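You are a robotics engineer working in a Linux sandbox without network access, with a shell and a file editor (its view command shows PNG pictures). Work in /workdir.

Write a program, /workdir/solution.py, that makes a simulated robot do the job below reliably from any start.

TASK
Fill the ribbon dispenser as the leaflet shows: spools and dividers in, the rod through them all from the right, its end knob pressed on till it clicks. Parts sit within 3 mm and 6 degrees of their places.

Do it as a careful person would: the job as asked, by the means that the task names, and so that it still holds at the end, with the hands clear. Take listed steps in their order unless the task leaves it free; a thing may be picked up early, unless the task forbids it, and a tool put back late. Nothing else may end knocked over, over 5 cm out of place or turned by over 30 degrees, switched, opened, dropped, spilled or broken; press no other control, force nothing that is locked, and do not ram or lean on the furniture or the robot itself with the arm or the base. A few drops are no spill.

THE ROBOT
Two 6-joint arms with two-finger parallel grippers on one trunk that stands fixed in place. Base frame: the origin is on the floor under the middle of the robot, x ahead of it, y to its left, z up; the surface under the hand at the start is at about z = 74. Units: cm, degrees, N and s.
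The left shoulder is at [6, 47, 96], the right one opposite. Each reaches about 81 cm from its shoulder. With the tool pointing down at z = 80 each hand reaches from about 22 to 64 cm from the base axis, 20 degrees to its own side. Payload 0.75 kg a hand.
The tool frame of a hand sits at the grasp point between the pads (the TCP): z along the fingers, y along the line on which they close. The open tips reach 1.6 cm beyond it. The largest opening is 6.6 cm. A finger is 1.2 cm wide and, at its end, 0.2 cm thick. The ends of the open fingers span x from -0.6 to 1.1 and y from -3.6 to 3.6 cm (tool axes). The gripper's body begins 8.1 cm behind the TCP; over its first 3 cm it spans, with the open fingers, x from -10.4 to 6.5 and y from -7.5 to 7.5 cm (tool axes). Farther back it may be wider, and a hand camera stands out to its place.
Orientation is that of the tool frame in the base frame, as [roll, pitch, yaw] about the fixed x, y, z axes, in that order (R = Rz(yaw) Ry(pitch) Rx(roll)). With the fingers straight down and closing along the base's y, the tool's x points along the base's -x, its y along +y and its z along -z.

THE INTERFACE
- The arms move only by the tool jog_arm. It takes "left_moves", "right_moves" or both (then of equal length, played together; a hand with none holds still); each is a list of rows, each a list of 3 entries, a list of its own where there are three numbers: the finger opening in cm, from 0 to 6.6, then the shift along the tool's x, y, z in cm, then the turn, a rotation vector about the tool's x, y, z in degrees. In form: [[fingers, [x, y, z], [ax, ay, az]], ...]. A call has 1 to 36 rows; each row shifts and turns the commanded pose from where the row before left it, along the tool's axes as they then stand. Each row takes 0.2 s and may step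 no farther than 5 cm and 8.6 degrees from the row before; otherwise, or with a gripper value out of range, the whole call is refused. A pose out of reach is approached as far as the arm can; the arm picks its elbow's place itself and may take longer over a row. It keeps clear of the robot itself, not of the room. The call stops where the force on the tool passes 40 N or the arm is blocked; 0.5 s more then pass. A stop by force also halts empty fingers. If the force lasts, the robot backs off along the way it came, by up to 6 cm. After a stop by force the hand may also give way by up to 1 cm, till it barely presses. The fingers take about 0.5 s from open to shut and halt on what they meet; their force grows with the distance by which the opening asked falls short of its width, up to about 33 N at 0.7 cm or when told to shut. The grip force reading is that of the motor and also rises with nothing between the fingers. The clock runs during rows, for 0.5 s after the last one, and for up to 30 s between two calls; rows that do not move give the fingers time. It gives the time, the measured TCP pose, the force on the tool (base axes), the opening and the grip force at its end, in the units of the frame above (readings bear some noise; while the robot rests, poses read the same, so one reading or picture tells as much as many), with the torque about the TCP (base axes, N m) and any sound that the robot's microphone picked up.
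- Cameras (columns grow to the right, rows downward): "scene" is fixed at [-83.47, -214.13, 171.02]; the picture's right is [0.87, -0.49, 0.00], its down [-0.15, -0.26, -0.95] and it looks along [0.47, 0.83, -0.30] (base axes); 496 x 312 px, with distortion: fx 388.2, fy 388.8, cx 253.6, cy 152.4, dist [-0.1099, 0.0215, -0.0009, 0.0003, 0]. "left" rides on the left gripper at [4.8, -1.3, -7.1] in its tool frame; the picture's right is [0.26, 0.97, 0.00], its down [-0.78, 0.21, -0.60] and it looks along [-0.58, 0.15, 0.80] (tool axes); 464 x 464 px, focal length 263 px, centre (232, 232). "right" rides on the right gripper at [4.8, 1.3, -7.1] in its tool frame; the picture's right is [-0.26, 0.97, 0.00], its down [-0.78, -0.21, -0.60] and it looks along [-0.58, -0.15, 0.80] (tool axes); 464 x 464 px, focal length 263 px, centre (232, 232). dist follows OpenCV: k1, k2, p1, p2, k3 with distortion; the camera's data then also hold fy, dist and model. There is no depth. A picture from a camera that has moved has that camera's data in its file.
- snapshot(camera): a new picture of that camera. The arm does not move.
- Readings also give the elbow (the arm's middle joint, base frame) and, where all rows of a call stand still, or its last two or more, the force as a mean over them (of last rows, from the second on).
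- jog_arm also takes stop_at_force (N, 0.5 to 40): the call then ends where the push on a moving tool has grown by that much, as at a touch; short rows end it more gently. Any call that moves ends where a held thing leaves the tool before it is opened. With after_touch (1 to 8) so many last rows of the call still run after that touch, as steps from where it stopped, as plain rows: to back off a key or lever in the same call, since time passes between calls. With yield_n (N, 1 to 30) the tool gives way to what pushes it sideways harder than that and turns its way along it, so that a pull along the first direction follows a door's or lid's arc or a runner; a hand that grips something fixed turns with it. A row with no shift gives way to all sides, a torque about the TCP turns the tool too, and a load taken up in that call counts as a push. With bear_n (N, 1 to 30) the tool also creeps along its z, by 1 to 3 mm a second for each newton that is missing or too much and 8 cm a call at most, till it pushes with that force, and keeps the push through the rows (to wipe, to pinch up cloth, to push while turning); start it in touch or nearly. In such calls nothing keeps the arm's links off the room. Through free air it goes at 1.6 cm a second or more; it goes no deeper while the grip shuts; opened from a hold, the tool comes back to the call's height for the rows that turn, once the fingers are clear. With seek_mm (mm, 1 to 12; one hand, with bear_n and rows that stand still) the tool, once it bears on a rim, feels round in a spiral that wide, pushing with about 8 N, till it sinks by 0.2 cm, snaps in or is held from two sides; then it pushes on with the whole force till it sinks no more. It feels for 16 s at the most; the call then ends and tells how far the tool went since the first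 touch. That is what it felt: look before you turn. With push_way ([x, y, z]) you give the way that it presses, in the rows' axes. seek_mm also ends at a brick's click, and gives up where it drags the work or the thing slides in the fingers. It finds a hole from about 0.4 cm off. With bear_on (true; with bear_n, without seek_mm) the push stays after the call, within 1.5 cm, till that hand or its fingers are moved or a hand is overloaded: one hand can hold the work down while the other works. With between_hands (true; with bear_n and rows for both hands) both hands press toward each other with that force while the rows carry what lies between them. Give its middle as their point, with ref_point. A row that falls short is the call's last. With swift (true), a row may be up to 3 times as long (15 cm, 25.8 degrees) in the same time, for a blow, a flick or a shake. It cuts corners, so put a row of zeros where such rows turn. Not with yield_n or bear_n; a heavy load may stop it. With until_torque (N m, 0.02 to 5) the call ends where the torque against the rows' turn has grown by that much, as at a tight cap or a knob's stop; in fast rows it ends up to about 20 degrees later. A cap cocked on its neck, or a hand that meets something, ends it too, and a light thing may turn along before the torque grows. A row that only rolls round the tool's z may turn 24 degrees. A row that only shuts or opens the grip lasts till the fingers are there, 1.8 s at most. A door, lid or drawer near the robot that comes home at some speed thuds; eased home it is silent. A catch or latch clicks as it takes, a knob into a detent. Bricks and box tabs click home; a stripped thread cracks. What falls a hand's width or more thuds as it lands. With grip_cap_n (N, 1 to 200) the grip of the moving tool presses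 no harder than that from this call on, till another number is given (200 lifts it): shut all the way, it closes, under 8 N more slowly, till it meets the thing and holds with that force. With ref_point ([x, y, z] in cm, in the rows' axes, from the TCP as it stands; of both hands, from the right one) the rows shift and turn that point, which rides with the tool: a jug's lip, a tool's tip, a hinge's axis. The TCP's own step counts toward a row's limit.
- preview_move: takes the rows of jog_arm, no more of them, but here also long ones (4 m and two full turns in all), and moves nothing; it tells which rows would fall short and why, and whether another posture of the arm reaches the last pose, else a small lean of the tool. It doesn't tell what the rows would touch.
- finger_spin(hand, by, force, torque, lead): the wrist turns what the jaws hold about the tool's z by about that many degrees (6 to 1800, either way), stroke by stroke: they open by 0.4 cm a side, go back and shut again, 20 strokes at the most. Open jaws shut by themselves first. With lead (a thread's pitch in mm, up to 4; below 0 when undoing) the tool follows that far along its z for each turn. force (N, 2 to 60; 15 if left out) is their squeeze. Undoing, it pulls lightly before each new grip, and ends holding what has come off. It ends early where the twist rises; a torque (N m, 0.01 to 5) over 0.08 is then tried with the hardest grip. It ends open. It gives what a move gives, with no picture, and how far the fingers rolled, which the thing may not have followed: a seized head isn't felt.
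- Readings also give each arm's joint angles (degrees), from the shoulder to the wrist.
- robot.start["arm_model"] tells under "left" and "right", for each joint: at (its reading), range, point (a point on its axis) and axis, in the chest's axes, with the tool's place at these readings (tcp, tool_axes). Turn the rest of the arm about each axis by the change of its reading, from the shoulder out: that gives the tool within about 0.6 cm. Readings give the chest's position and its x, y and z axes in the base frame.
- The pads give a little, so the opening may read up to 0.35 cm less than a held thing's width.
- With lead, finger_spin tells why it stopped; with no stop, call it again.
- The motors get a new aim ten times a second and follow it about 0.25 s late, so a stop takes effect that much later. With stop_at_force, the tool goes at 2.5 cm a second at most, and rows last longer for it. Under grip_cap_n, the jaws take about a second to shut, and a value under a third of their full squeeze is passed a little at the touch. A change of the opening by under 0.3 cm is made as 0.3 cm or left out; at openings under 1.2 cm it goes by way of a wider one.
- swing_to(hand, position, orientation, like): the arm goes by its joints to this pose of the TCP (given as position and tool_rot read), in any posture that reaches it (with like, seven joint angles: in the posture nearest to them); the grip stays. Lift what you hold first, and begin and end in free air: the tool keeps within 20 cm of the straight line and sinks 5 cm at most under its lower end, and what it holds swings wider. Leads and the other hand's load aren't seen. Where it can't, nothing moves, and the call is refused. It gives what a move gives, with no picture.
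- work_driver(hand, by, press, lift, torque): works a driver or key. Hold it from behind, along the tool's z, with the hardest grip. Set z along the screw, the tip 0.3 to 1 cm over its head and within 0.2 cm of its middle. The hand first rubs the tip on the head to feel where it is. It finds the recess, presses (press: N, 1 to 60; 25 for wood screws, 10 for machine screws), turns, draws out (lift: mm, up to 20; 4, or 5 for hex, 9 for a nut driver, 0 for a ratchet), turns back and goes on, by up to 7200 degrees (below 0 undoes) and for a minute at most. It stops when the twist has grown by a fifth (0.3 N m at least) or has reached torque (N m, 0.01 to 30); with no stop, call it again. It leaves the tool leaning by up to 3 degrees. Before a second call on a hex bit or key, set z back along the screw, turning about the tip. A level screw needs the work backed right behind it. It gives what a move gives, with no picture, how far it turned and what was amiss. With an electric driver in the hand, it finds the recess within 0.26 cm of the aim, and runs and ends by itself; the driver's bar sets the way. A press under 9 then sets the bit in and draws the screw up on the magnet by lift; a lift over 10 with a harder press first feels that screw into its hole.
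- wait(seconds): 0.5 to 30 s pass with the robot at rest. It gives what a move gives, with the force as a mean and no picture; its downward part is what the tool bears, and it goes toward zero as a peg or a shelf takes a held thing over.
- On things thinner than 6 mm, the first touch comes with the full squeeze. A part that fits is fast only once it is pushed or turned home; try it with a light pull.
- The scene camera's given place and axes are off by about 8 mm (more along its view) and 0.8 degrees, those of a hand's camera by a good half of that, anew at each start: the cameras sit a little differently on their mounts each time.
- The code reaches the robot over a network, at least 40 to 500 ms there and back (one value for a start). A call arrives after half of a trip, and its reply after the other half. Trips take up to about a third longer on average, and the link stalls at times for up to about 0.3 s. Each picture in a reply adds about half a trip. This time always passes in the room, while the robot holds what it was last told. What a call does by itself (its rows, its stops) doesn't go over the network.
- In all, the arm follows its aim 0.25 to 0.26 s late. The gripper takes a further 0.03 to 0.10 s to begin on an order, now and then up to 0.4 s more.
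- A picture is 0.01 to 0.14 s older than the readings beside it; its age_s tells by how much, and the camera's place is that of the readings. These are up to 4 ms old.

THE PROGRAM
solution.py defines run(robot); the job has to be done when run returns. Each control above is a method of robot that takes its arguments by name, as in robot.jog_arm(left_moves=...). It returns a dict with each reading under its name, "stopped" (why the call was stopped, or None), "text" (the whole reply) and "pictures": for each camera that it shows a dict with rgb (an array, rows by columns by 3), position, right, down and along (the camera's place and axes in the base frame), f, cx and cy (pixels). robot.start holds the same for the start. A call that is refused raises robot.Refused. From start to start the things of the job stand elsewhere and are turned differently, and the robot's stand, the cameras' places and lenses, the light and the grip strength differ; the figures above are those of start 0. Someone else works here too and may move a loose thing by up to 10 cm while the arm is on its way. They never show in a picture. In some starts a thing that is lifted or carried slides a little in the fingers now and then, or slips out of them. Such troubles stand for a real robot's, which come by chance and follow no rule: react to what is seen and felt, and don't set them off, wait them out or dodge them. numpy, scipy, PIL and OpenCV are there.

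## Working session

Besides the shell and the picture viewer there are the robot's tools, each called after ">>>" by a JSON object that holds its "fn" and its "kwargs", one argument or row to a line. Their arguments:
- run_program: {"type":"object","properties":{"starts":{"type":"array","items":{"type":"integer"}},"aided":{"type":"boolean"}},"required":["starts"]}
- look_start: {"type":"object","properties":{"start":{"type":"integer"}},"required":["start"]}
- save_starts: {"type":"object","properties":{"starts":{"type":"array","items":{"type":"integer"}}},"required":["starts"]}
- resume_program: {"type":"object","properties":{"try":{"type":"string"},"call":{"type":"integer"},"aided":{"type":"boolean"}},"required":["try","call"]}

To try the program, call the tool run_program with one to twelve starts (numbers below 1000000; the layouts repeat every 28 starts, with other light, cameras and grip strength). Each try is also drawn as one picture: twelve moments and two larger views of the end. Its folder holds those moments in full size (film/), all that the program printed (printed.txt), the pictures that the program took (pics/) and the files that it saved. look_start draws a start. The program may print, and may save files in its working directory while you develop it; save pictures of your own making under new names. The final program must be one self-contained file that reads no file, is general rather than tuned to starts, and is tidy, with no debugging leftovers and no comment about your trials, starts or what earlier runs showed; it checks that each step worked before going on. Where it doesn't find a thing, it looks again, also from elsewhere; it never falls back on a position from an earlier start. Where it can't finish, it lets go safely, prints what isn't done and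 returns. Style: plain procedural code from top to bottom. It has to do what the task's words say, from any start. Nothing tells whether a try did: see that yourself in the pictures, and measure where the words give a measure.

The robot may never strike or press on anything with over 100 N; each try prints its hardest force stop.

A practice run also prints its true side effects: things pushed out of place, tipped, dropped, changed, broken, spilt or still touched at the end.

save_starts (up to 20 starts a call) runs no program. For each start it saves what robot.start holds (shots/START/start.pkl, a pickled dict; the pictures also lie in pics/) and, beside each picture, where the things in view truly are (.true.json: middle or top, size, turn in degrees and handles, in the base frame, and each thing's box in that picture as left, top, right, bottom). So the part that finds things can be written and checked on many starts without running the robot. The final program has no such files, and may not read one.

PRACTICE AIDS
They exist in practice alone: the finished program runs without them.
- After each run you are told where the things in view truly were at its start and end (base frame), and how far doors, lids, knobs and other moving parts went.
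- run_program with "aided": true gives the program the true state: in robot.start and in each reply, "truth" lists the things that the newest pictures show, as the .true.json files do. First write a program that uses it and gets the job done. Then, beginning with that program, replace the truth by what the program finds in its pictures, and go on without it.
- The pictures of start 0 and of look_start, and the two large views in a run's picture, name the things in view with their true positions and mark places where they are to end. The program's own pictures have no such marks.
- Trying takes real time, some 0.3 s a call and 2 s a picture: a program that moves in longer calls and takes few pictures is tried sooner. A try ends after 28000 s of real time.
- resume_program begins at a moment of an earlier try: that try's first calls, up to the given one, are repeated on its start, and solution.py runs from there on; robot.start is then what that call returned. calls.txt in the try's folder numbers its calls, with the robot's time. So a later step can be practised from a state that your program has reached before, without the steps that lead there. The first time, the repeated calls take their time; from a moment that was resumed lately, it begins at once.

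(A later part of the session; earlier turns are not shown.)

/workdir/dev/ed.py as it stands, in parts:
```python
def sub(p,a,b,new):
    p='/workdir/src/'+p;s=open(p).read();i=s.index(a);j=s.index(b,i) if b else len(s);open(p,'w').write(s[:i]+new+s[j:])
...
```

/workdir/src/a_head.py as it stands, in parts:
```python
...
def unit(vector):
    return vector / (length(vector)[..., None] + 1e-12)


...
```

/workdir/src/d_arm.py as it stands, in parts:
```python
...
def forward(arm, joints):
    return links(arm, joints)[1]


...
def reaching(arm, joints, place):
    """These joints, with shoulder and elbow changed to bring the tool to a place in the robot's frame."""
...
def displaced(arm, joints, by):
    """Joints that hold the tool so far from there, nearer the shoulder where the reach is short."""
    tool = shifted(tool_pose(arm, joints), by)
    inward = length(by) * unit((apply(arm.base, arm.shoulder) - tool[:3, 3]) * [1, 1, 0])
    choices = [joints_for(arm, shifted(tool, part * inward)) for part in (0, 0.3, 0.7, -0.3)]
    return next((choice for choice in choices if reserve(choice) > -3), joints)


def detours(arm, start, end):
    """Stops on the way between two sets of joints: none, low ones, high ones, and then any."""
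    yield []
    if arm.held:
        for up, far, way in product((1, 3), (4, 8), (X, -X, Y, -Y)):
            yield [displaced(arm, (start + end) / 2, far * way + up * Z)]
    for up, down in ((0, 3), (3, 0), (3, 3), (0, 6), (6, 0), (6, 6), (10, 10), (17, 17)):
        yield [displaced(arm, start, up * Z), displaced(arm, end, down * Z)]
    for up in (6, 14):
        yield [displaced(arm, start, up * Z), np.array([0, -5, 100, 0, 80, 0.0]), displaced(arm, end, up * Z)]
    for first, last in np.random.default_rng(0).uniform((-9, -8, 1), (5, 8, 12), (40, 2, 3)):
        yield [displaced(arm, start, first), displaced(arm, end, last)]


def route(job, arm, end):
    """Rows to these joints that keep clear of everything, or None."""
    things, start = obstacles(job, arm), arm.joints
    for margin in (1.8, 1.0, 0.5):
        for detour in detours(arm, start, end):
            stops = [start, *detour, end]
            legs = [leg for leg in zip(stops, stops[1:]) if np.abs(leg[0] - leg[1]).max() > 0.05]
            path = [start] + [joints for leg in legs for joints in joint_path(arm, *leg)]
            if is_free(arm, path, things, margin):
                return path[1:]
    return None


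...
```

```bash
cd /workdir; cat src/f_hand.py src/g_start.py src/h_divider.py
```

```text
# ---------------------------------------------------------------- handling things

OPEN_SPOTS = ((2.3, 14), (2.3, 20), (2.3, 28), (-8, 20.5), (-8, 28), (-8.5, 4), (-8.5, -4), (0, -14))


def leaning(tilt, yaw=0):
    """The direction that points so many degrees ahead of straight down."""
    return turn(Z, yaw) @ turn(Y, -tilt) @ -Z


def pinch(tip, approach, closing):
    """The tool's pose with its fingertips at a place."""
    axes = np.c_[np.cross(closing, approach), closing, approach]
    return pose(tip - axes @ TIP, axes)


def backed(tool, distance):
    return tool @ pose(-distance * Z)


def holding(arm, where):
    """The tool's pose that has its load at this pose."""
    return where @ inverse(arm.hold)


def hand_with(job, thing):
    return next((arm for arm in job.arms.values() if arm.held is thing), None)


def is_ready(arm, thing):
    """Whether this hand holds the thing so that it can be put in."""
    return arm.held is thing and arm.grip.final


def must(stopped, what):
    if stopped:
        raise Trouble(f"{what} was stopped: {stopped}")


def make_grip(tool, width, opening, cost=0.0, final=False):
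    """A way to take a thing. With a final one it can be put in; with others it has to be gripped anew."""
    return Record(tool=tool, width=width, opening=opening, cost=cost, final=final)


def awkwardness(arm, grip, things):
    """How awkward it is to come in straight to this grip; infinite where that cannot be done."""
    if grip.tool[2, 2] > -0.3:
        return np.inf
    stations = [joints_for(arm, backed(grip.tool, distance)) for distance in (0.2, 2, 5.5)]
    spare = min(map(reserve, stations + [joints_for(arm, shifted(grip.tool, 4 * Z))]))
    if spare < 0:
        return np.inf
    total = 4 / (spare + 3) + np.abs(stations[0] - arm.joints).max() / 400
    for joints in stations:
        room = clearance(arm_things(arm, joints, grip.opening), things, 0.1, 1.3)
        if room < 0.1:
            return np.inf
        total += 0.25 / room
    return total


def best_grips(job, arms, thing, grips, count=1):
    """The best of the grips that one of these arms can make, each with its arm and its whole cost."""
    rated = []
    things = {arm.side: obstacles(job, arm, [thing.name], arms_give_way=True) for arm in arms}
    for grip, arm in product(sorted(grips, key=lambda grip: grip.cost), arms):
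        if len(rated) == count and grip.cost + 0.7 > rated[-1].cost:
            break
        cost = grip.cost + awkwardness(arm, grip, things[arm.side])
        if cost < np.inf:
            rated.append(Record(**{**vars(grip), "arm": arm, "cost": cost}))
            rated = sorted(rated, key=lambda grip: grip.cost)[:count]
    return rated


def idle_arms(job):
    return [arm for arm in job.arms.values() if not arm.held]


def come_in(job, arm, goal, distance, within):
    """Bring the tool to so far behind a pose; where something is in the way, go back."""
    if not settle(job, arm, backed(goal, distance), within, tries=4):
        slide(job, arm, backed(goal, 5.5), touching=True)
        raise Trouble(f"something is in the way of the {arm.side} hand")


def shut_on(job, arm, thing, grip):
    """Close on a thing; the fingers centre it and square its nearest axis."""
    set_fingers(job, arm, 0.0)
    if not grip.width - 0.42 < arm.width < grip.width + 0.3:
        set_fingers(job, arm, grip.opening)
        raise Trouble(f"the {arm.side} hand missed the {thing.name}")
    arm.held, arm.grip, arm.hold = thing, grip, inverse(tool_pose(arm)) @ thing.pose
    axis = arm.hold[:3, 1]
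    wanted = np.sign(axis[1]) * Y if abs(axis[1]) > 0.7 else unit(axis * [1, 0, 1])
    square = Rotation.from_rotvec(np.cross(axis, wanted)).as_matrix()
    arm.hold = pose(TIP) @ pose(axes=square) @ pose(-TIP) @ arm.hold
    arm.hold[1, 3] = 0
    carry_along(arm)


def take(job, arm, thing, grip):
    """Approach a grip on a thing by the camera, and close on it."""
    on_thing, play = inverse(thing.pose) @ grip.tool, grip.opening - grip.width
    make_room(job, arm, grip.tool, backed(grip.tool, 5.5))
    set_fingers(job, arm, grip.opening)
    travel(job, arm, backed(grip.tool, 5.5))
    for distance in (2.4, 0) if play > 0.7 else (2.4, 0.9, 0.7):
        seen = relocate(job, thing, [look(job, arm)])
        moved = step_between(grip.tool, thing.pose @ on_thing)
        if not seen or length(moved[:3]) > 1.2 or length(moved[3:]) > 12 * DEG:
            thing.lost = not seen and not hand_with(job, thing)
            must(slide(job, arm, backed(grip.tool, 5.5)), "the retreat")
            raise Trouble(f"the {thing.name} is not where it was")
        come_in(job, arm, thing.pose @ on_thing, distance, min(0.16, play / 5) + 0.05 * int(distance))
    if play <= 0.7:
        slide(job, arm, backed(thing.pose @ on_thing, -0.1), 0.3, touching=True)
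    shut_on(job, arm, thing, grip)


def lift(job, arm, height):
    """Lift the load straight, or back toward the hand where something leans over it."""
    tool, things = tool_pose(arm), [thing for thing in obstacles(job, arm) if thing.name not in ("board", "holder")]
    goals = [shifted(tool, height * (Z - back * unit(tool[:3, 2] * [1, 1, 0]))) for back in (0, 0.5, 1)]
    goal = max(goals, key=lambda goal: clearance(load_at(arm, joints_for(arm, goal)), things, most=0.25))
    must(slide(job, arm, goal), "the lift")


def let_go(job, arm, opening=None, back=5.0):
    """Open the fingers and draw them back."""
    arm.held = None
    set_fingers(job, arm, opening or arm.grip.opening)
    must(slide(job, arm, backed(tool_pose(arm), back), 1.5), "the retreat")


def bring(job, arm, where, pace=1.0, **options):
    """Move the load straight to a pose; returns why it stopped, or None."""
    return slide(job, arm, holding(arm, where), pace, **options)


def steady(job, arm, where, within, point=(0, 0, 0), tries=6):
    """Correct till a point of the load is so near its place; tells if nothing was in the way."""
    return settle(job, arm, holding(arm, where), within, apply(arm.hold, point), tries)


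def seat_of(job, y, z, x=0.0):
    return job.things["holder"].pose @ pose((x, y, z))


def in_holder(job, thing):
    return inverse(job.things["holder"].pose) @ thing.pose


def sits(job, thing, y, z, within):
    """Whether a thing is so near this place in the holder along each axis, and square to it."""
    where = in_holder(job, thing)
    near = (np.abs(where[:3, 3] - (0, y, z)) < within).all()
    return not thing.lost and near and abs(where[1, 1]) > np.cos(4.5 * DEG)


def look_with_both(job, arm, slack=1.0):
    """Locate the holder and an arm's load with both cameras."""
    views = [look(job, other_arm(job, arm)), look(job, arm)]
    locate_holder(job, views)
    if not (locate_held(job, arm, views, slack) or locate_held(job, arm, views, 3)):
        set_fingers(job, arm, arm.opening)
        raise Trouble(f"the {arm.held.name} is not to be seen in the fingers")


# ---------------------------------------------------------------- getting a good grip on round things

def rim_grips(thing):
    """Grips across the rim, from all sides."""
    radius, middle, axis = size_of(thing)[0], thing.pose[:3, 3], thing.pose[:3, 1]
    across = unit(np.cross(axis, Z + 0.01 * X))
    for spin, tilt, side in product(range(0, 360, 15), (35, 45, 55, 70, 90, 110, 125, 135, 145), (1, -1)):
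        closing = turn(axis, spin) @ across
        approach = turn(closing, side * tilt) @ axis
        if approach[2] < -0.55 and abs(closing[2]) < 0.55:
            tool = pinch(middle + 0.8 * approach + 0.25 * length(approach[:2]) * Z, approach, closing)
            cost = 1.2 * abs(closing[2]) + 2 * (approach[2] + 1) ** 2 + abs(tilt - 90) / 100 + 0.3 * (abs(tilt - 90) > 45)
            yield from (make_grip(tool, 2 * radius, 2 * radius + play, cost + 1.5 - play) for play in (1.5, 0.9))


def upright_hold(hold):
    """The same hold on a rim, the thing's frame spun so that x runs across the fingers and z toward the hand."""
    axis = hold[:3, 1]
    across = unit(Y - axis * axis[1])
    across *= -np.sign(np.cross(across, axis)[2])
    return pose(hold[:3, 3], np.c_[across, axis, np.cross(across, axis)])


def good_places(thing):
    """(cost, place, yaw) of the ways to leave a round thing where it is easy to take."""
    if thing.name == "rod":
        return [(abs(yaw) / 30, (x, -32, KNOB_RADIUS), yaw) for x in (-3, 0, 3) for yaw in (0, 30, -30)]
    if thing.name == "knob":
        places, detour = [(0, KNOB_REST, 0)], 3
    else:
        places, detour = [(0, (x, y, 2.68), yaw) for x, y in CRADLES for yaw in (0, 180)], 0.6
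    height = size_of(thing)[0]
    return places + [(detour, (x, y, height), yaw) for x, y in OPEN_SPOTS for yaw in range(0, 360, 30)]


def best_place(job, arm, thing, grip, hold):
    """The best tool pose, as a list of one grip or none, for setting down a thing that is held by its rim."""
    others, grips = besides(job, thing.name, "board"), []
    for cost, place, yaw in good_places(thing):
        where = pose(place + 0.02 * Z, turn(Z, yaw))
        room = clearance([make_thing("", thing.shape, where)], others, 1.2)
        if room > 1.2:
            grips.append(make_grip(where @ inverse(hold), grip.width, grip.opening, cost + 3 / room))
    return best_grips(job, [arm], thing, grips)


def take_by_rim(job, thing):
    """Take a thing with a grip that lets it be set down in a good place."""
    plans = []
    for grip in best_grips(job, idle_arms(job), thing, rim_grips(thing), 12):
        places = best_place(job, grip.arm, thing, grip, upright_hold(inverse(grip.tool) @ thing.pose))
        plans += [(grip.cost + place.cost, grip) for place in places]
    if not plans:
        raise Trouble(f"the {thing.name} cannot be gripped where it is")
    grip = min(plans, key=lambda plan: plan[0])[1]
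    take(job, grip.arm, thing, grip)
    lift(job, grip.arm, 3)


def rearrange(job, thing):
    """Move a round thing to a good place, with its axis level."""
    if not hand_with(job, thing):
        take_by_rim(job, thing)
    arm = hand_with(job, thing)
    locate_held(job, arm, [look(job, arm)])
    arm.hold = upright_hold(arm.hold)
    places = best_place(job, arm, thing, arm.grip, arm.hold)
    if not places:
        raise Trouble(f"there is no place to set the {thing.name} down")
    where = places[0].tool @ arm.hold
    make_room(job, arm, places[0].tool, shifted(places[0].tool, 3.5 * Z))
    travel(job, arm, holding(arm, shifted(where, 3.5 * Z)))
    locate_held(job, arm, [look(job, arm)])
    steady(job, arm, shifted(where, 0.8 * Z), 0.2)
    steady(job, arm, where, (0.2, 0.2, 0.12), tries=3)
    let_go(job, arm)
    thing.lost = not relocate(job, thing, [look(job, arm)])


def fetch(job, arm, thing, final_grips):
    """Take a round thing with one of its final grips; where none can be made, rearrange it first."""
    for _ in range(4):
        if thing.lost:
            seek(job, thing)
        grips = [] if hand_with(job, thing) else best_grips(job, [arm], thing, final_grips(thing))
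        if grips and grips[0].cost < 4:
            return take(job, arm, thing, grips[0])
        rearrange(job, thing)
    raise Trouble(f"the {thing.name} cannot be brought into a good grip")
# ---------------------------------------------------------------- finding the kit

def make_job(robot):
    """Until the holder is found, the board's frame lies under the robot's origin."""
    arms = {side: make_arm(robot, side) for side in ("left", "right")}
    job = Record(robot=robot, arms=arms, things={}, room=[], clicked=False, **arms)
    for arm in arms.values():
        arm.base = pose((0, 0, TABLE_Z - SURFACE_Z))
    furnish(job, [box(18, 90, -70, 70, -9, 9)])
    return job


def furnish(job, blocks):
    """The robot's own deck and the given blocks are the fixed obstacles."""
    deck = apply(job.left.base, box(-20, 18.5, -55, 55, 60, 84.5))
    job.room = [make_thing("room", make_shape([(corners, "table")], 2), pose()) for corners in [deck, *blocks]]


def find_kit(job):
    """Find the holder and make it the origin; the fixtures stand at known places beside it."""
    holder = make_thing("holder", holder_shape(), pose())
    travel(job, job.right, pinch((34, -22, 24), -Z, Y))
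    for x, y in ((34, 15), (30, 5), (38, 28), (28, 40), (46, 18)):
        travel(job, job.left, pinch((x, y, 24), -Z, Y))
        for arm in job.arms.values():
            arm.calibrated = arm.calibrated or calibrate_camera(job, arm)
        where = find_holder(take_view(job, job.left), holder.shape)
        if where is None:
            continue
        start = job.left.base
        job.things = {"holder": holder, "board": make_thing("board", board_shape(), pose())}
        job.left.base, job.left.doubt = inverse(where) @ start, first_doubt(1.5, 3)
        if look(job, job.left).located:
            break
        job.things, job.left.base = {}, start
    else:
        raise Trouble("the holder is not to be seen")
    job.right.base, job.right.doubt = job.left.base, first_doubt(1.2, 1.5)
    furnish(job, [box(-24, 58, -70, 57, -9, TABLE_Z), box(58, 70, -70, 57, 0, 70), box(-24, 58, 57, 70, 0, 70)])
    for number, (x, y) in enumerate(RACK):
        job.things[f"divider {number + 1}"] = make_thing(f"divider {number + 1}", divider_shape(), pose((x, y, 0)))
    job.things["rod"] = make_thing("rod", rod_shape(), pose(ROD_REST))
    job.things["knob"] = make_thing("knob", knob_shape(), pose(KNOB_REST))
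    for colour in BAYS:
        job.things[colour] = make_thing(colour, spool_shape(colour), pose((*CRADLES[1], 2.5)), lost=True)


def dividers(job):
    return [thing for thing in job.things.values() if is_divider(thing)]


def first_doubt(shift, yaw):
    """Covariance of an arm's base and of its joints' offsets before it has seen the kit."""
    return np.diag(np.r_[shift, shift, 0.5, 0.2 * DEG, 0.2 * DEG, yaw * DEG, 0.5, 0.4, 0.6, 2, 2, 1] ** 2)


def survey(job):
    """Locate both arms, then the leaflet and the spools, which stand in the arms' way."""
    views = []
    for arm, y in ((job.right, -19), (job.left, 11)):
        for x, z in ((-6, 22), (-10, 26), (-3, 19)):
            go_near(job, arm, pinch((x, y, z), -Z, Y))
            view = look(job, arm)
            if view.located:
                break
        else:
            raise Trouble(f"the {arm.side} camera does not see the kit")
        views.append(view)
    for y in (28, 18, 36):
        travel(job, job.left, pinch((-5, y, 24), -Z, Y))
        views.append(look(job, job.left))
        if "leaflet" not in job.things:
            find_leaflet(job, views)
        for colour, view in product(BAYS, views[:0:-1]):
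            if job.things[colour].lost:
                find(job, job.things[colour], [view])
        if "leaflet" in job.things and not any(thing.lost for thing in job.things.values()):
            break
    for divider in dividers(job):
        locate(job, divider, views[:2], spread((0.2, 0.05, 0.02), (1, 0.2, 1)))
# ---------------------------------------------------------------- the dividers

DIVIDER_GRIP = pinch((-0.9, 0, 5.4), leaning(50), Y)
FAR_CORNER = 3.1 * X
MEETING_SPOTS = ((-8.5, -2, 5.9), (-8.5, -2, 8.5), (-8, -9, 8.5), (-8.5, -2, 12), (-6, -10, 12))


def top_grips(where):
    """The final grips on a divider at this pose: on its faces, over either of its slanted edges."""
    return [make_grip(backed(side @ DIVIDER_GRIP, short), 0.4, 1.9, 2 * short, final=True)
            for short in (0, 0.4) for side in (where, about_face(where))]


def spare_grips(where):
    """For a fallen divider: its faces anywhere round its outline, or its two long edges."""
    for angle, depth, side in product(range(0, 360, 20), (1.3, 0.8), (Y, -Y)):
        approach = leaning(angle)
        outline = plate(DIVIDER_OUTLINE, 0) - DIVIDER_MIDDLE
        outward = unit(np.cross(outline - np.roll(outline, 1, axis=0), Y))
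        reach = min((out @ corner) / -(out @ approach) for out, corner in zip(outward, outline) if out @ approach < -0.1)
        tip = DIVIDER_MIDDLE - (reach - depth) * approach
        yield make_grip(where @ pinch(tip, approach, side), 0.4, 1.9, 2.8 - depth)
    for face, tilt, high, side in product((Y, -Y), range(-45, 46, 15), (3.2, 1.6), (X, -X)):
        approach = turn(X, tilt) @ face
        tip = high * Z + (0.18 - 0.5 * abs(approach[2])) * face
        yield make_grip(where @ pinch(tip, approach, side), 6.2, WIDE_OPEN, 3.6 - high / 2 + abs(tilt) / 60)


def take_divider(job, arm, divider, grip):
    """After a final grip the divider's frame is that in which the hand comes from -x."""
    take(job, arm, divider, grip)
    if grip.final and arm.hold[2, 0] < 0:
        arm.hold = about_face(arm.hold)
        carry_along(arm)


def meeting(job, giver, taker):
    """A pose in the air for a held divider, and the grip with which the other hand can take it there."""
    things = besides(job, giver.held.name) + job.room
    choices = product(range(-90, 241, 30), range(-90, 91, 30), range(-180, 151, 30), range(len(MEETING_SPOTS)))
    for yaw, lean, spin, spot in sorted(choices, key=lambda c: np.abs(np.subtract(c, (90, 0, 0, 0))) @ (1, 2, 2, 100)):
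        axes = turn(Z, yaw) @ turn(X, lean) @ turn(Y, spin)
        where = pose(MEETING_SPOTS[spot] - axes @ DIVIDER_MIDDLE, axes)
        giving = holding(giver, where)
        if giving[2, 2] > -0.3 or min(reserve(joints_for(giver, backed(giving, back))) for back in (0, 7)) < 6:
            continue
        load = load_at(giver, joints_for(giver, giving))
        for grip in top_grips(where):
            stations = [joints_for(taker, backed(grip.tool, distance)) for distance in (0, 3, 10)]
            if grip.tool[2, 2] > -0.2 or min(map(reserve, stations)) < 6:
                continue
            hands = [part for joints in stations for part in arm_things(taker, joints, grip.opening)]
            if clearance(hands, load[:2], 0.6) >= 0.6 and clearance(hands + load, things, 1.5) >= 1.5:
                return where, grip
    raise Trouble(f"the {giver.held.name} cannot be handed over")


def hand_over(job, giver):
    divider, taker = giver.held, other_arm(job, giver)
    where, grip = meeting(job, giver, taker)
    waiting = backed(grip.tool, 10)
    if not is_in_way(job, taker, waiting):
        go_near(job, taker, waiting)
    make_room(job, giver, holding(giver, where))
    go_near(job, giver, holding(giver, where))
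    go_near(job, taker, waiting)
    look_with_both(job, giver, 1 if giver.grip.final else 2)
    grip.tool = divider.pose @ inverse(where) @ grip.tool
    take_divider(job, taker, divider, grip)
    let_go(job, giver, back=7)


def fetch_divider(job, divider):
    """Only the left hand reaches the slots; it gets the divider from the right one unless it can take it itself."""
    if not hand_with(job, divider):
        if divider.lost:
            seek(job, divider)
        grips = best_grips(job, idle_arms(job), divider, [*top_grips(divider.pose), *spare_grips(divider.pose)])
        if not grips:
            raise Trouble(f"the {divider.name} cannot be gripped where it is")
        take_divider(job, grips[0].arm, divider, grips[0])
        lift(job, grips[0].arm, 2.6)
    while not is_ready(job.left, divider):
        hand_over(job, hand_with(job, divider))


def tipped(job, slot, x, z):
    """A divider tipped ahead in its slot, with its far corner at this place."""
    return seat_of(job, slot, z, x) @ pose(axes=turn(Y, 8)) @ pose(-FAR_CORNER)


def insert_divider(job, divider, slot):
    """Dip a divider's far corner between the ribs, slide it to the far wall, then level it and set it down."""
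    left = job.left
    hover = joints_for(left, holding(left, tipped(job, slot, 2.9, 4.3)))
    watch(job, job.right, seat_of(job, slot, 4)[:3, 3], 70, 30, 24, avoid=load_at(left, hover))
    travel(job, left, tool_pose(left, hover))
    for slack in (1, 0.5):
        look_with_both(job, left, slack)
        steady(job, left, tipped(job, slot, 2.9, 3.6), (0.14, 0.1, 0.2), FAR_CORNER)
    for where in (tipped(job, slot, 2.9, 1.85), tipped(job, slot, 3.27, 1.85),
                  seat_of(job, slot, 1.7, 0.15), seat_of(job, slot, FLOOR_Z - 0.05)):
        bring(job, left, where, 0.5, touching=True)
        if miss_at(left, holding(left, where), apply(left.hold, FAR_CORNER))[0][2] > 0.35:
            break
    look_with_both(job, left)
    if not sits(job, divider, slot, FLOOR_Z, 0.4):
        lift(job, left, 4.5 - divider.pose[2, 3])
        raise Trouble(f"the {divider.name} does not go into its slot")
    let_go(job, left, 1.5)
    divider.pose = seat_of(job, slot, FLOOR_Z)
    divider.lost = not locate(job, divider, [look(job, job.right), look(job, left)], spread(0.15, 1.5))


def place_divider(job, divider, slot):
    fetch_divider(job, divider)
    insert_divider(job, divider, slot)
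    if not sits(job, divider, slot, FLOOR_Z, 0.25):
        raise Trouble(f"the {divider.name} does not sit in its slot")
```

```bash
cd /workdir; cat src/i_spool.py src/j_rod.py src/k_run.py; cat dev/main.py dev/att.py dev/dd.py dev/hooks.py dev/ck.py dev/res.py dev/q2.py lg.sh
```

```text
# ---------------------------------------------------------------- the spools

FACE_DEPTH = 1.55               # from a spool's middle to the fingertips on its faces
RELEASE = pinch((-2.85, 0, 6.55), leaning(55), Y)


def face_grips(spool):
    """The final grips on a spool. One that comes askew turns the spool as it closes."""
    axis = spool.pose[:3, 1]
    for side, tilt, askew, opening in product((1, -1), range(-60, 61, 10), (0, 18, -18), (3.8, 3.0)):
        closing = turn(Z, askew) @ axis * side
        approach = turn(closing, -tilt) @ unit(closing * closing[2] - Z)
        tool = pinch(spool.pose[:3, 3] - FACE_DEPTH * approach, approach, closing)
        if abs(axis[2]) < 0.75 and (opening > 3 or not askew):
            yield make_grip(tool, 2 * SPOOL_HALF, opening, abs(tilt - 10) / 100 + 3.8 - opening + abs(askew) / 20, True)


def bay_grips(spool):
    """Grips on the top of a spool's rim between two dividers."""
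    for roll, tilt, side, opening in product((0, 10, 20, 30), range(-15, 16, 5), (1, -1), (WIDE_OPEN, 5.9)):
        across, _, up = (turn(Y, -roll) @ turn(X, tilt)).T
        tool = pinch(spool.pose[:3, 3] + 0.55 * up, -up, side * across)
        yield make_grip(tool, 2 * SPOOL_RADIUS - 0.2, opening, (roll + abs(tilt)) / 50)


def bay_middle(job, colour):
    """Midway between the faces that bound a bay."""
    into = inverse(job.things["holder"].pose)
    faces = [7.7, -7.7] + [apply(into @ thing.pose, 4 * Z)[1] + side for thing in dividers(job) for side in (0.2, -0.2)]
    return (min(y for y in faces if y > BAYS[colour]) + max(y for y in faces if y < BAYS[colour])) / 2


def check_bay(job, spool):
    """Find where in its bay a spool lies; it counts as lost if it is not there."""
    view = look(job, job.left)
    locate_holder(job, [view])
    spool.pose = seat_of(job, BAYS[spool.name], AXIS_Z)
    spool.lost = not locate(job, spool, [view], spread((0.1, 0.2, 0.1), (2, 0.1, 2)))


def lay_spool(job, spool):
    """Guide a spool in between the dividers and let it go where the fingers have no more room."""
    left = job.left
    hover = seat_of(job, BAYS[spool.name], 0) @ backed(RELEASE, 5.2)
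    make_room(job, left, hover)
    travel(job, left, hover)
    view = look(job, left)
    locate_holder(job, [view])
    locate_held(job, left, [view])
    for thing in dividers(job):
        locate(job, thing, [view], spread((0.03, 0.03, 0.01), (1, 0.1, 0.3)))
    goal = seat_of(job, bay_middle(job, spool.name), 0) @ RELEASE @ pose((TIP - left.hold[:3, 3]) * [1, 1, 0])
    for distance in (4.4, 3.2, 2.1, 0):
        come_in(job, left, goal, distance, (0.2, 0.1, 0.2))
    let_go(job, left, 3.0)
    set_fingers(job, left, 5.0)
    check_bay(job, spool)


def centre_spool(job, spool):
    """Shift a spool that lies in its bay to the middle of it."""
    grips = best_grips(job, idle_arms(job), spool, bay_grips(spool))
    if not grips:
        raise Trouble(f"the {spool.name} spool cannot be gripped in its bay")
    arm, tool = grips[0].arm, grips[0].tool
    make_room(job, arm, tool, backed(tool, 5.5))
    set_fingers(job, arm, grips[0].opening)
    travel(job, arm, backed(tool, 5.5))
    for distance in (2.4, 0):
        look(job, arm)
        come_in(job, arm, tool, distance, 0.16)
    shut_on(job, arm, spool, grips[0])
    where = in_holder(job, spool)
    where[:3, 3] = 0, BAYS[spool.name], AXIS_Z + 0.05
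    steady(job, arm, job.things["holder"].pose @ where, (0.2, 0.07, 0.2))
    let_go(job, arm)
    inspect_bay(job, spool)


def inspect_bay(job, spool):
    viewpoint = seat_of(job, BAYS[spool.name], 0) @ backed(RELEASE, 6)
    make_room(job, job.left, viewpoint)
    travel(job, job.left, viewpoint)
    check_bay(job, spool)


def place_spool(job, spool):
    left, bay = job.left, BAYS[spool.name]
    if spool.lost:
        seek(job, spool)
    if not sits(job, spool, bay, AXIS_Z, 0.6):
        if not is_ready(left, spool):
            fetch(job, left, spool, face_grips)
            lift(job, left, 3)
        lay_spool(job, spool)
    if sits(job, spool, bay, AXIS_Z, 0.6) and abs(in_holder(job, spool)[1, 3] - bay) > 0.2:
        centre_spool(job, spool)
    if not sits(job, spool, bay, AXIS_Z, (0.5, 0.24, 0.4)):
        raise Trouble(f"the {spool.name} spool does not sit in its bay")
# ---------------------------------------------------------------- the rod and its knob

ROD_GRIP = pinch((0, -0.2, -0.4), leaning(40, 90), -X)
KNOB_GRIP = pinch((0, 0.2, -0.35), leaning(40, -90), X)
ROD_HOME = ROD_TIP - 1 - HALF_LENGTH    # where the rod's tip is once its head lies on the holder
KNOB_HOME = 9.8


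def rod_at(job, y):
    """The rod on the holder's axis with its tip at this y."""
    return seat_of(job, y - ROD_TIP, AXIS_Z)


def tip_of(job, rod):
    return apply(in_holder(job, rod), ROD_TIP * Y)


def is_threaded(job, rod):
    x, y, z = tip_of(job, rod)
    return not rod.lost and -HALF_LENGTH < y < ROD_HOME + 1 and np.hypot(x, z - AXIS_Z) < 0.8


def end_grips(thing):
    """The final grip on the knob or on the rod's head."""
    on_thing = ROD_GRIP if thing.name == "rod" else KNOB_GRIP
    return [make_grip(thing.pose @ on_thing, 2 * KNOB_RADIUS, 3.8, final=True)]


def insert_rod(job, rod):
    """Aim the rod's tip at the hole in the right end, and feed it through; the right hand keeps hold of it."""
    right = job.right
    if not is_ready(right, rod):
        fetch(job, right, rod, end_grips)
        if not is_threaded(job, rod):
            lift(job, right, 2.5)
    watch(job, job.left, np.array([-2, -13, 3]), -45, 35, 26)
    look_with_both(job, right, 0.5)
    if not is_threaded(job, rod):
        travel(job, right, holding(right, rod_at(job, -HALF_LENGTH - 2)))
        for y in (-HALF_LENGTH - 1.2, -HALF_LENGTH - 0.4):
            look_with_both(job, right, 0.4)
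            steady(job, right, rod_at(job, y), (0.1, 0.2, 0.1), ROD_TIP * Y)
    for number, y in enumerate(np.linspace(-HALF_LENGTH + 1.2, ROD_HOME, 12)):
        if tip_of(job, rod)[1] < y:
            bring(job, right, rod_at(job, y), 0.5, stop_at_force=10)
            if number % 4 == 3:
                look_with_both(job, right, 0.4)
        if tip_of(job, rod)[1] < y - 0.5:
            bring(job, right, rod_at(job, tip_of(job, rod)[1] - 1.5), 0.5, touching=True)
            raise Trouble("the rod jams")


def offer_knob(job, knob):
    """Slip the knob onto the rod's tip."""
    left = job.left
    if not is_ready(left, knob):
        fetch(job, left, knob, end_grips)
        lift(job, left, 2.5)
    travel(job, left, holding(left, seat_of(job, ROD_HOME + 3, AXIS_Z)))
    for y in (ROD_HOME + 2, ROD_HOME + 1.2):
        view = look(job, left)
        locate_holder(job, [view])
        locate_held(job, left, [view])
        steady(job, left, seat_of(job, y, AXIS_Z), (0.1, 0.15, 0.1), -Y)
    job.clicked = False
    bring(job, left, seat_of(job, ROD_HOME + 0.15, AXIS_Z), 0.3, touching=True)
    if in_holder(job, knob)[1, 3] > ROD_HOME + 0.55:
        bring(job, left, seat_of(job, ROD_HOME + 2.5, AXIS_Z), 0.5, touching=True)
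        raise Trouble("the knob does not go onto the rod")


def squeeze(job, left_tool, right_tool):
    """Press the hands together along the rod, harder and harder, till the knob clicks or a hand slips."""
    along = job.things["holder"].pose[:3, 1]
    for force in range(6, 31, 3):
        ahead = miss_at(job.left, left_tool, TIP)[0] @ along
        if job.clicked or ahead < -1.1:
            break
        press(job, [(job.left, shifted(left_tool, ahead * along), -force * (along + 0.08 * Z)),
                    (job.right, right_tool, force * (along - 0.08 * Z))])
    press(job, [(arm, tool_pose(arm), np.zeros(3)) for arm in job.arms.values()])


def press_ends(job):
    """Press knob and rod together with the shut fingertips, which cannot slip on them."""
    ends = seat_of(job, KNOB_HOME + 1.2, AXIS_Z) @ KNOB_GRIP, rod_at(job, ROD_HOME - 1.2) @ ROD_GRIP
    for arm, end in zip((job.left, job.right), ends):
        set_fingers(job, arm, 0.0)
        go_near(job, arm, shifted(end, 2 * arm.sign * Y))
        look(job, arm)
        settle(job, arm, shifted(end, 0.7 * arm.sign * Y), 0.2)
    squeeze(job, *ends)
    for arm in job.arms.values():
        must(slide(job, arm, shifted(backed(tool_pose(arm), 3), 2 * arm.sign * Y), touching=True), "the retreat")
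        set_fingers(job, arm, 4.0)


def is_on_rod(job, knob):
    return job.left.held is not knob and sits(job, knob, KNOB_HOME + 0.2, AXIS_Z, 0.7)


def press_knob(job, knob):
    """The right hand backs the rod while the left one presses the knob on."""
    left, right, rod = job.left, job.right, job.things["rod"]
    if not is_on_rod(job, knob):
        if right.held is not rod:
            insert_rod(job, rod)
        offer_knob(job, knob)
        squeeze(job, holding(left, seat_of(job, KNOB_HOME + 0.2, AXIS_Z)), holding(right, rod_at(job, ROD_HOME)))
        for arm in job.arms.values():
            let_go(job, arm, 4.0)
    if not job.clicked:
        press_ends(job)
    rod.pose, knob.pose = rod_at(job, ROD_HOME), seat_of(job, KNOB_HOME, AXIS_Z)
    views = [look(job, left), look(job, right)]
    locate_holder(job, views)
    for thing in (rod, knob):
        thing.lost = not relocate(job, thing, views)
    if not job.clicked or not is_on_rod(job, knob):
        raise Trouble("the knob has not clicked on")
# ---------------------------------------------------------------- the job

def back_off(job):
    """Draw empty fingers back from whatever they are near."""
    for arm in job.arms.values():
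        hand = arm_things(arm, arm.joints, arm.width)[:1]
        if arm.held is None and clearance(hand, obstacles(job, arm), 1.5) < 1.5:
            slide(job, arm, backed(tool_pose(arm), 5), touching=True)


def attempt(job, step, *arguments):
    """Do a step, going on from where things stand if it fails."""
    for tries_left in range(5, -1, -1):
        try:
            return step(job, *arguments)
        except Trouble as trouble:
            print("Trouble:", trouble)
            if not tries_left:
                raise
            back_off(job)
def truths(name):
    key={'div':'spool divider','rod':'spool rod','kno':'end knob'}.get(name[:3],name+' satin spool')
    T=DEV.truth and (DEV.truth['things'] if isinstance(DEV.truth,dict) else DEV.truth) or []
    H=[t['centre'] for t in T if t['name']=='ribbon dispenser board']
    if H: DEV.O=np.array(H[0])*[1,1,0]+[0,0,74.9]
    return [(np.round(t['centre']-DEV.O,1).tolist(),t['yaw'],t['tilt']) for t in T if t['name']==key and not (name[:3]=='div' and t['tilt']==0)]
def attempt(job, step, *arguments):
    for tries_left in range(3, -1, -1):
        try:
            return step(job, *arguments)
        except Trouble as trouble:
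            checkpoint(job,f't{DEV.n}');th=arguments[0]
            tell("Trouble:", trouble, p6(th.pose) if isinstance(trouble,Dropped) else '')
            if isinstance(trouble,Dropped) and DEV.truth:
                job.robot.wait(seconds=2)
                for c in ('left','right','scene'):
                    job.robot.snapshot(camera=c)
                    if truths(th.name): tell('   truth',truths(th.name));break
            if not tries_left or 'not to be seen' in str(trouble):
                return 'failed'
            back_off(job)
def run(robot):
    job=make_job(Proxy(robot))
    try:
        find_kit(job);survey(job);checkpoint(job,'survey');truths('rod')
        for n,d in enumerate(dividers(job)):
            attempt(job,place_divider,d,SLOTS[n]);checkpoint(job,f'div{n}')
        park(job,job.right)
        for c in BAYS:
            attempt(job,place_spool,job.things[c]);checkpoint(job,c)
        attempt(job,insert_rod,job.things['rod']);checkpoint(job,'rod')
        attempt(job,press_knob,job.things['knob']);checkpoint(job,'knob')
        tell('clicked',job.clicked,DEV.n,'calls')
    except Exception:
        tell(traceback.format_exc()[-900:])
def attempt(job, step, *arguments):
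    for tries_left in range(TRIES, -1, -1):
        try:
            return step(job, *arguments)
        except Trouble as trouble:
            checkpoint(job,f't{DEV.n}');th=arguments[0]
            tell("Trouble:", trouble, p6(th.pose) if isinstance(trouble,Dropped) else '')
            if not tries_left or str(trouble).endswith(('not to be seen','where it is')):
                if hand_with(job,th): raise
                return 'failed'
            back_off(job)
TRIES=4
def seed(robot): return np.random.default_rng(int(abs(robot.start['left_position'][0])*1000+abs(robot.start['right_position'][1])*100000))
SEARCH_SPOTS=SEARCH_SPOTS[:1]
def run(robot):
    job=make_job(Proxy(robot));rng=seed(robot)
    try:
        find_kit(job);survey(job);checkpoint(job,'survey');truths('rod')
        for n,d in enumerate(dividers(job)):
            DEV.drops={(d.name,('right','left')[int(rng.random()<0.4)]):rng.random()}
            attempt(job,place_divider,d,SLOTS[n]);checkpoint(job,f'div{n}')
    except Exception:
        tell(traceback.format_exc()[-700:])
# ---- dev hooks
import sys,time,pickle,traceback
sys.path.insert(0,'/workdir/dev')
import util as _u
np.set_printoptions(suppress=True,linewidth=200,precision=2)
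DEV=Record(n=0,t0=time.time(),log=open('log.txt','w'),pic=0,job=None,sim=0,truth=None,cpu=0)
def say(*a):
    print(f'[{DEV.n}]',*a,file=DEV.log,flush=True)
def tell(*a):
    print(f'[{DEV.n}]',*a);say(*a)
def p6(P):
    return f"{P[:3,3]} r{(Rotation.from_matrix(P[:3,:3]).as_euler('xyz',degrees=True)).round(1)}"
class Proxy:
    def __init__(s,r): s.r=r;s.start=r.start;s.Refused=r.Refused
    def __getattr__(s,k):
        f=getattr(s.r,k)
        def g(**kw):
            if getattr(DEV,'open_from',None):
                for q in kw.get('left_moves',kw.get('right_moves'))[DEV.open_from[0]:]: q[0]=DEV.open_from[1]
            r=f(**kw);DEV.n+=1;DEV.sim=r.get('time',DEV.sim);DEV.last=r
            if 'truth' in r: DEV.truth=r['truth']
            if k!='snapshot':
                sides=[h for h in ('left','right') if h+'_moves' in kw]
                t=r['text'];extra=[l for l in t.split('\n') if l.strip() and not l.startswith(('time:','left_','right_','chest ','left joints allow','right joints allow'))]+[q for q in r if q not in ('stopped','text','time','pictures','truth') and not q.startswith(('left_','right_','chest ','left joints','right joints'))]
                say('   ',k,' '.join(f"{h} {len(kw[h+'_moves'])} rows w{r[h+'_gripper_width']} gf{r[h+'_gripper_force']} F{r[h+'_force']}" for h in sides),{a:b for a,b in kw.items() if 'moves' not in a} or '',r['stopped'] or '',[e[:200] for e in extra] or '')
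            return r
        return g
def _wrap(name,after):
    f=globals()[name]
    def g(*a,**k):
        r=f(*a,**k);after(r,*a,**k);return r
    globals()[name]=g
def _al(r,*a): DEV.fit=r
_wrap('align',_al)
def _lk(v,job,arm):
    DEV.pic+=1;v.tag=f'{DEV.n:03d}{arm.side[0]}';f=DEV.fit
    say(f'look {v.tag} share {f.share:.2f} sup {f.support:.0f} step {f.step[:3]} {f.step[3:]/DEG} off {arm.offsets} tool {p6(tool_pose(arm))}')
    DEV.views=getattr(DEV,'views',[])[-3:]+[v];_draw(job,v)
def _draw(job,v):
    if DRAW and hasattr(v,'tag'): cv2.imwrite(f'o{v.tag}.jpg',_u.overlay(v,besides(job),2,g=globals()),[1,88])
_wrap('look',_lk)
def _lo(r,job,thing,views,*a):
    f=DEV.fit;say(f'locate {thing.name} {r} share {f.share:.2f} sup {f.support:.0f} step {f.step[:3]} {f.step[3:]/DEG} -> {p6(thing.pose)}')
    if thing.name!='holder':
        for v in views: _draw(job,v)
_wrap('locate',_lo)
def _fs(r,job,c,views,spot=None):
    f=DEV.fit;say('find',c.name,r,p6(c.pose) if r else '')
    if spot is not None:
        rb,job.robot=job.robot,None
        for v in views: v.likeness={}
        pickle.dump((job,c.name,views,spot,truths(c.name)),open(f'find{DEV.n:03d}.pkl','wb'));job.robot=rb
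        say('   truth',truths(c.name))
    if r:
        for v in views: _draw(job,v)
_wrap('find',_fs)
def _bg(r,job,thing,views,g,d): say('best_guess',thing.name,len(g),r,p6(thing.pose) if r else '')
_wrap('best_guess',_bg)
def _bgr(r,job,arms,thing,*a): say('best_grips',thing.name,len(r),*[f'{g.arm.side} cost {g.cost:.2f} w {g.width} o {g.opening} final {g.final} {p6(g.tool)}' for g in r[:1]])
_wrap('best_grips',_bgr)
def _me(r,job,g,t): say('meeting',g.side,p6(r[0]))
_wrap('meeting',_me)
# deliberate test drops: DEV.drops[(name, side)] = part of the first long carry at which the fingers open
DEV.drops={};DEV.open_from=None
_send0=send
def send(job,aims,**k):
    for side,rows in aims.items():
        arm=job.arms[side]
        if arm.held and len(rows)>11 and (arm.held.name,side) in DEV.drops:
            n=max(1,int(DEV.drops.pop((arm.held.name,side))*(len(rows)-2)));DEV.open_from=n,min(6.6,arm.width+1.0)
            _send0(job,{side:rows[:n+2]},**k);DEV.open_from=None
            job.robot.wait(seconds=0.5);set_fingers(job,arm,0.0)
            say('test drop did not fall');return 'test'
    return _send0(job,aims,**k)
def _sl(r,job,arm,goal,*a,**k):
    s,an=miss_at(arm,goal,TIP);say(f'  move {arm.side} miss {s} {an:.1f} tip {apply(tool_pose(arm),TIP)}'+(f' load {p6(arm.held.pose)}' if arm.held else ''))
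_wrap('slide',_sl);_wrap('travel',_sl)
def _cc(r,job,arm): say('calibrate',arm.side,r,f'{DEV.fit.share:.2f}',DEV.fit.step[:3],DEV.fit.step[3:]/DEG)
_wrap('calibrate_camera',_cc)
def checkpoint(job,tag):
    r,job.robot=job.robot,None
    pickle.dump((job,DEV.n),open(f'ck_{tag}.pkl','wb'));job.robot=r
    say(f'=== checkpoint {tag} call {DEV.n} real {time.time()-DEV.t0:.0f} cpu {time.process_time():.0f} sim {DEV.sim}')
def restore(robot,path):
    job,DEV.n=pickle.load(open('/workdir/runs/'+path,'rb'));job.robot=Proxy(robot)
    return job
DRAW=True
DEV.data=[]
def _sd(r,job,aims,**k):
    if getattr(DEV,'keep',False):
        DEV.data.append({h:(backward(a,a.command),a.joints.copy(),np.array(r.get(h+'_mean force',r[h+'_force'])),np.array(r[h+'_moment']),a.shoulder) for h,a in job.arms.items()})
        pickle.dump(DEV.data,open('data.pkl','wb'))
_wrap('send',_sd)
def truths(name):
    key={'div':'spool divider','rod':'spool rod','kno':'end knob'}.get(name[:3],name+' satin spool')
    T=DEV.truth and (DEV.truth['things'] if isinstance(DEV.truth,dict) else DEV.truth) or []
    H=[t['centre'] for t in T if t['name']=='ribbon dispenser board']
    if H: DEV.O=np.array(H[0])*[1,1,0]+[0,0,74.9]
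    return [(np.round(t['centre']-DEV.O,1).tolist(),t['yaw'],t['tilt']) for t in T if t['name']==key and not (name[:3]=='div' and t['tilt']<1 and abs(t['yaw'])==90)]
import sys,pickle,time
sys.path.insert(0,'/workdir/dev')
import util
G=util.load('abcdefghijk');globals().update(G)
np.set_printoptions(suppress=True,linewidth=200,precision=2)
def p6(P): return f"{P[:3,3]} r{(Rotation.from_matrix(P[:3,:3]).as_euler('xyz',degrees=True)).round(1)}"
def ck(path):
    return pickle.load(open('/workdir/runs/'+path,'rb'))[0]
def why(job,arm,tool,opening,but=()):
    out=[]
    for d in (0,2,5.5):
        j=joints_for(arm,backed(tool,d))
        g=min((gap(a,b),a.name,b.name) for a in arm_things(arm,j,opening) for b in obstacles(job,arm,but))
        out.append(f"res {reserve(j):.0f} {g[0]:.2f} {g[1]}-{g[2]}")
    return ' | '.join(out)
def run(robot):
    job=restore(robot,'018_start30/ck_t132.pkl')
    try:
        def tr():
            tell([(t['centre'],t['yaw'],t['tilt']) for t in (DEV.truth['things'] if isinstance(DEV.truth,dict) else DEV.truth) if t['name']=='spool divider'])
        look(job,job.right);tr();look(job,job.left);tr();job.robot.snapshot(camera='scene');tr()
        set_fingers(job,job.left,6.6)
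        look(job,job.right);tr()
        travel(job,job.left,pinch((-12,5,26),-Z,Y));look(job,job.left);tr()
        travel(job,job.right,pinch((-10,-20,26),-Z,Y));look(job,job.right);tr()
    except Exception:
        tell(traceback.format_exc()[-900:])
from ck import *
def explain(job,arm,end,n=40):
    things,start=obstacles(job,arm),arm.joints;margin=1.8
    for k,detour in enumerate(detours(arm,start,end)):
        stops=[start,*detour,end]
        legs=[leg for leg in zip(stops,stops[1:]) if np.abs(leg[0]-leg[1]).max()>0.05]
        path=[start]+[j for leg in legs for j in joint_path(arm,*leg)]
        ok=is_free(arm,path,things,margin)
        g=[min((gap(a,b),a.name,b.name) for a in load_at(arm,j) for b in things) for j in path]
        w=int(np.argmin([x[0] for x in g[2:-2]]))+2
        if k in (0,1,2,3,4,9,10,17,18,19,22) or ok: print('  ',k,ok,f'ends {g[0][0]:.1f} {g[0][1:]} {g[-1][0]:.1f} {g[-1][1:]} worst row {w}/{len(path)} {g[w][0]:.2f} {g[w][1:]}',(tool_pose(arm,path[w])@arm.hold)[:3,3], 'top',max((tool_pose(arm,j)@arm.hold)[2,3] for j in path).round(1))
        if ok: break
for st,n in ((53,0),(39,3)):
    job=ck(f'022_start{st}/ck_survey.pkl');L,R=job.left,job.right;D=dividers(job)
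    for k in range(n): D[k].pose=pose((0,SLOTS[k],1.2))
    d=D[n];R.held=d;R.hold=inverse(DIVIDER_GRIP);R.width=.4;R.joints=joints_for(R,shifted(d.pose,2.6*Z)@DIVIDER_GRIP);carry_along(R)
    w,g=meeting(job,R,L);L.joints=joints_for(L,backed(g.tool,10));L.width=1.5
    print('right');explain(job,R,joints_for(R,holding(R,w)))
    R.joints=joints_for(R,backed(holding(R,w),7));R.held=None;L.held=d;L.hold=inverse(DIVIDER_GRIP);L.width=.4;L.joints=joints_for(L,g.tool);carry_along(L)
    hover=joints_for(L,holding(L,tipped(job,SLOTS[n],2.9,4.3)));R.width=6.6
    R.joints=joints_for(R,next(viewpoints(job,R,seat_of(job,SLOTS[n],4)[:3,3],70,30,24,avoid=load_at(L,hover))))
    print('left');explain(job,L,hover)
#!/bin/bash
# lg.sh run[_startS] from to  [pattern-to-drop]: compact log between call numbers
r=${1%%_*}; s=""; [[ $1 == *_* ]] && s=${1##*_}
awk -v a=$2 -v b=$3 '{n=substr($1,2)+0; if($1 ~ /^\[[0-9]+\]$/) cur=n; if(cur>=a && cur<=b) print}' /workdir/runs/$(printf %03d $r)_start${s:-*}/log.txt | grep -vE "${4:-^NONE}" | sed -E 's/  +/ /g; s/\[ /[/g; s/ \]/]/g; s/ off \[[^]]*\]//; s/jog_arm //' | cut -c1-${W:-190}
```

```bash
cd /workdir; cat dev/ed.py build.py; cd dev; cat > /tmp/e1.py <<'E'
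import sys; sys.path.insert(0,'/workdir/dev')
from ed import *
sub('d_arm','def detours','def route','''def detours(arm, start, end):
    """Stops on the way between two sets of joints: none, low ones, high ones, and then any."""
    yield []
    if arm.held:
        place = (forward(arm, start)[:3, 3] + forward(arm, end)[:3, 3]) / 2
        middles = [reaching(arm, start + part * (end - start), place) for part in (0.5, 0.15, 0.85)]
        for up, far, way, middle in product((1, 2.5, 4), (4, 8), (-X, X - Y, -X - Y, -X + Y, X + Y), middles):
            yield [displaced(arm, middle, far * unit(way) + up * Z)]
    for up, down in ((0, 3), (3, 0), (3, 3), (0, 6), (6, 0), (6, 6), (10, 10), (17, 17)):
        yield [displaced(arm, start, up * Z), displaced(arm, end, down * Z)]
    for up in (6, 14):
        yield [displaced(arm, start, up * Z), np.array([0, -5, 100, 0, 80, 0.0]), displaced(arm, end, up * Z)]
    for first, last in np.random.default_rng(0).uniform((-9, -8, 1), (5, 8, 12), (40, 2, 3)):
        yield [displaced(arm, start, first), displaced(arm, end, last)]


''')
E
cat ed.py | head -30
```

```text
def sub(p,a,b,new):
    p='/workdir/src/'+p;s=open(p).read();i=s.index(a);j=s.index(b,i) if b else len(s);open(p,'w').write(s[:i]+new+s[j:])
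def rep(p,a,b):
    p='/workdir/src/'+p;s=open(p).read();assert s.count(a)==1,(p,a,s.count(a));open(p,'w').write(s.replace(a,b))
# usage: build.py [tail file]  -> solution.py
import sys,glob
parts=[open(f).read().rstrip('\n') for f in sorted(glob.glob('/workdir/src/*.py'))]
s='\n\n\n'.join(parts)+'\n'
for f in sys.argv[1:]: s+='\n\n'+open(f).read()
compile(s,'solution.py','exec')
open('/workdir/solution.py','w').write(s)
print(len(s.splitlines()),'lines')
import symtable,builtins
top=symtable.symtable(s,'s','exec');known={x.get_name() for x in top.get_symbols() if x.is_assigned() or x.is_imported() or x.is_namespace()}|set(dir(builtins));used=set()
def walk(t):
    for x in t.get_symbols():
        if x.is_global() and x.is_referenced():
            used.add(x.get_name())
            if x.get_name() not in known: print('UNDEFINED',x.get_name(),'in',t.get_name())
    for c in t.get_children(): walk(c)
walk(top)
if len(sys.argv)==1: print('unused:',sorted(known-used-set(dir(builtins))))
def sub(p,a,b,new):
    p='/workdir/src/'+p;s=open(p).read();i=s.index(a);j=s.index(b,i) if b else len(s);open(p,'w').write(s[:i]+new+s[j:])
def rep(p,a,b):
    p='/workdir/src/'+p;s=open(p).read();assert s.count(a)==1,(p,a,s.count(a));open(p,'w').write(s.replace(a,b))
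```

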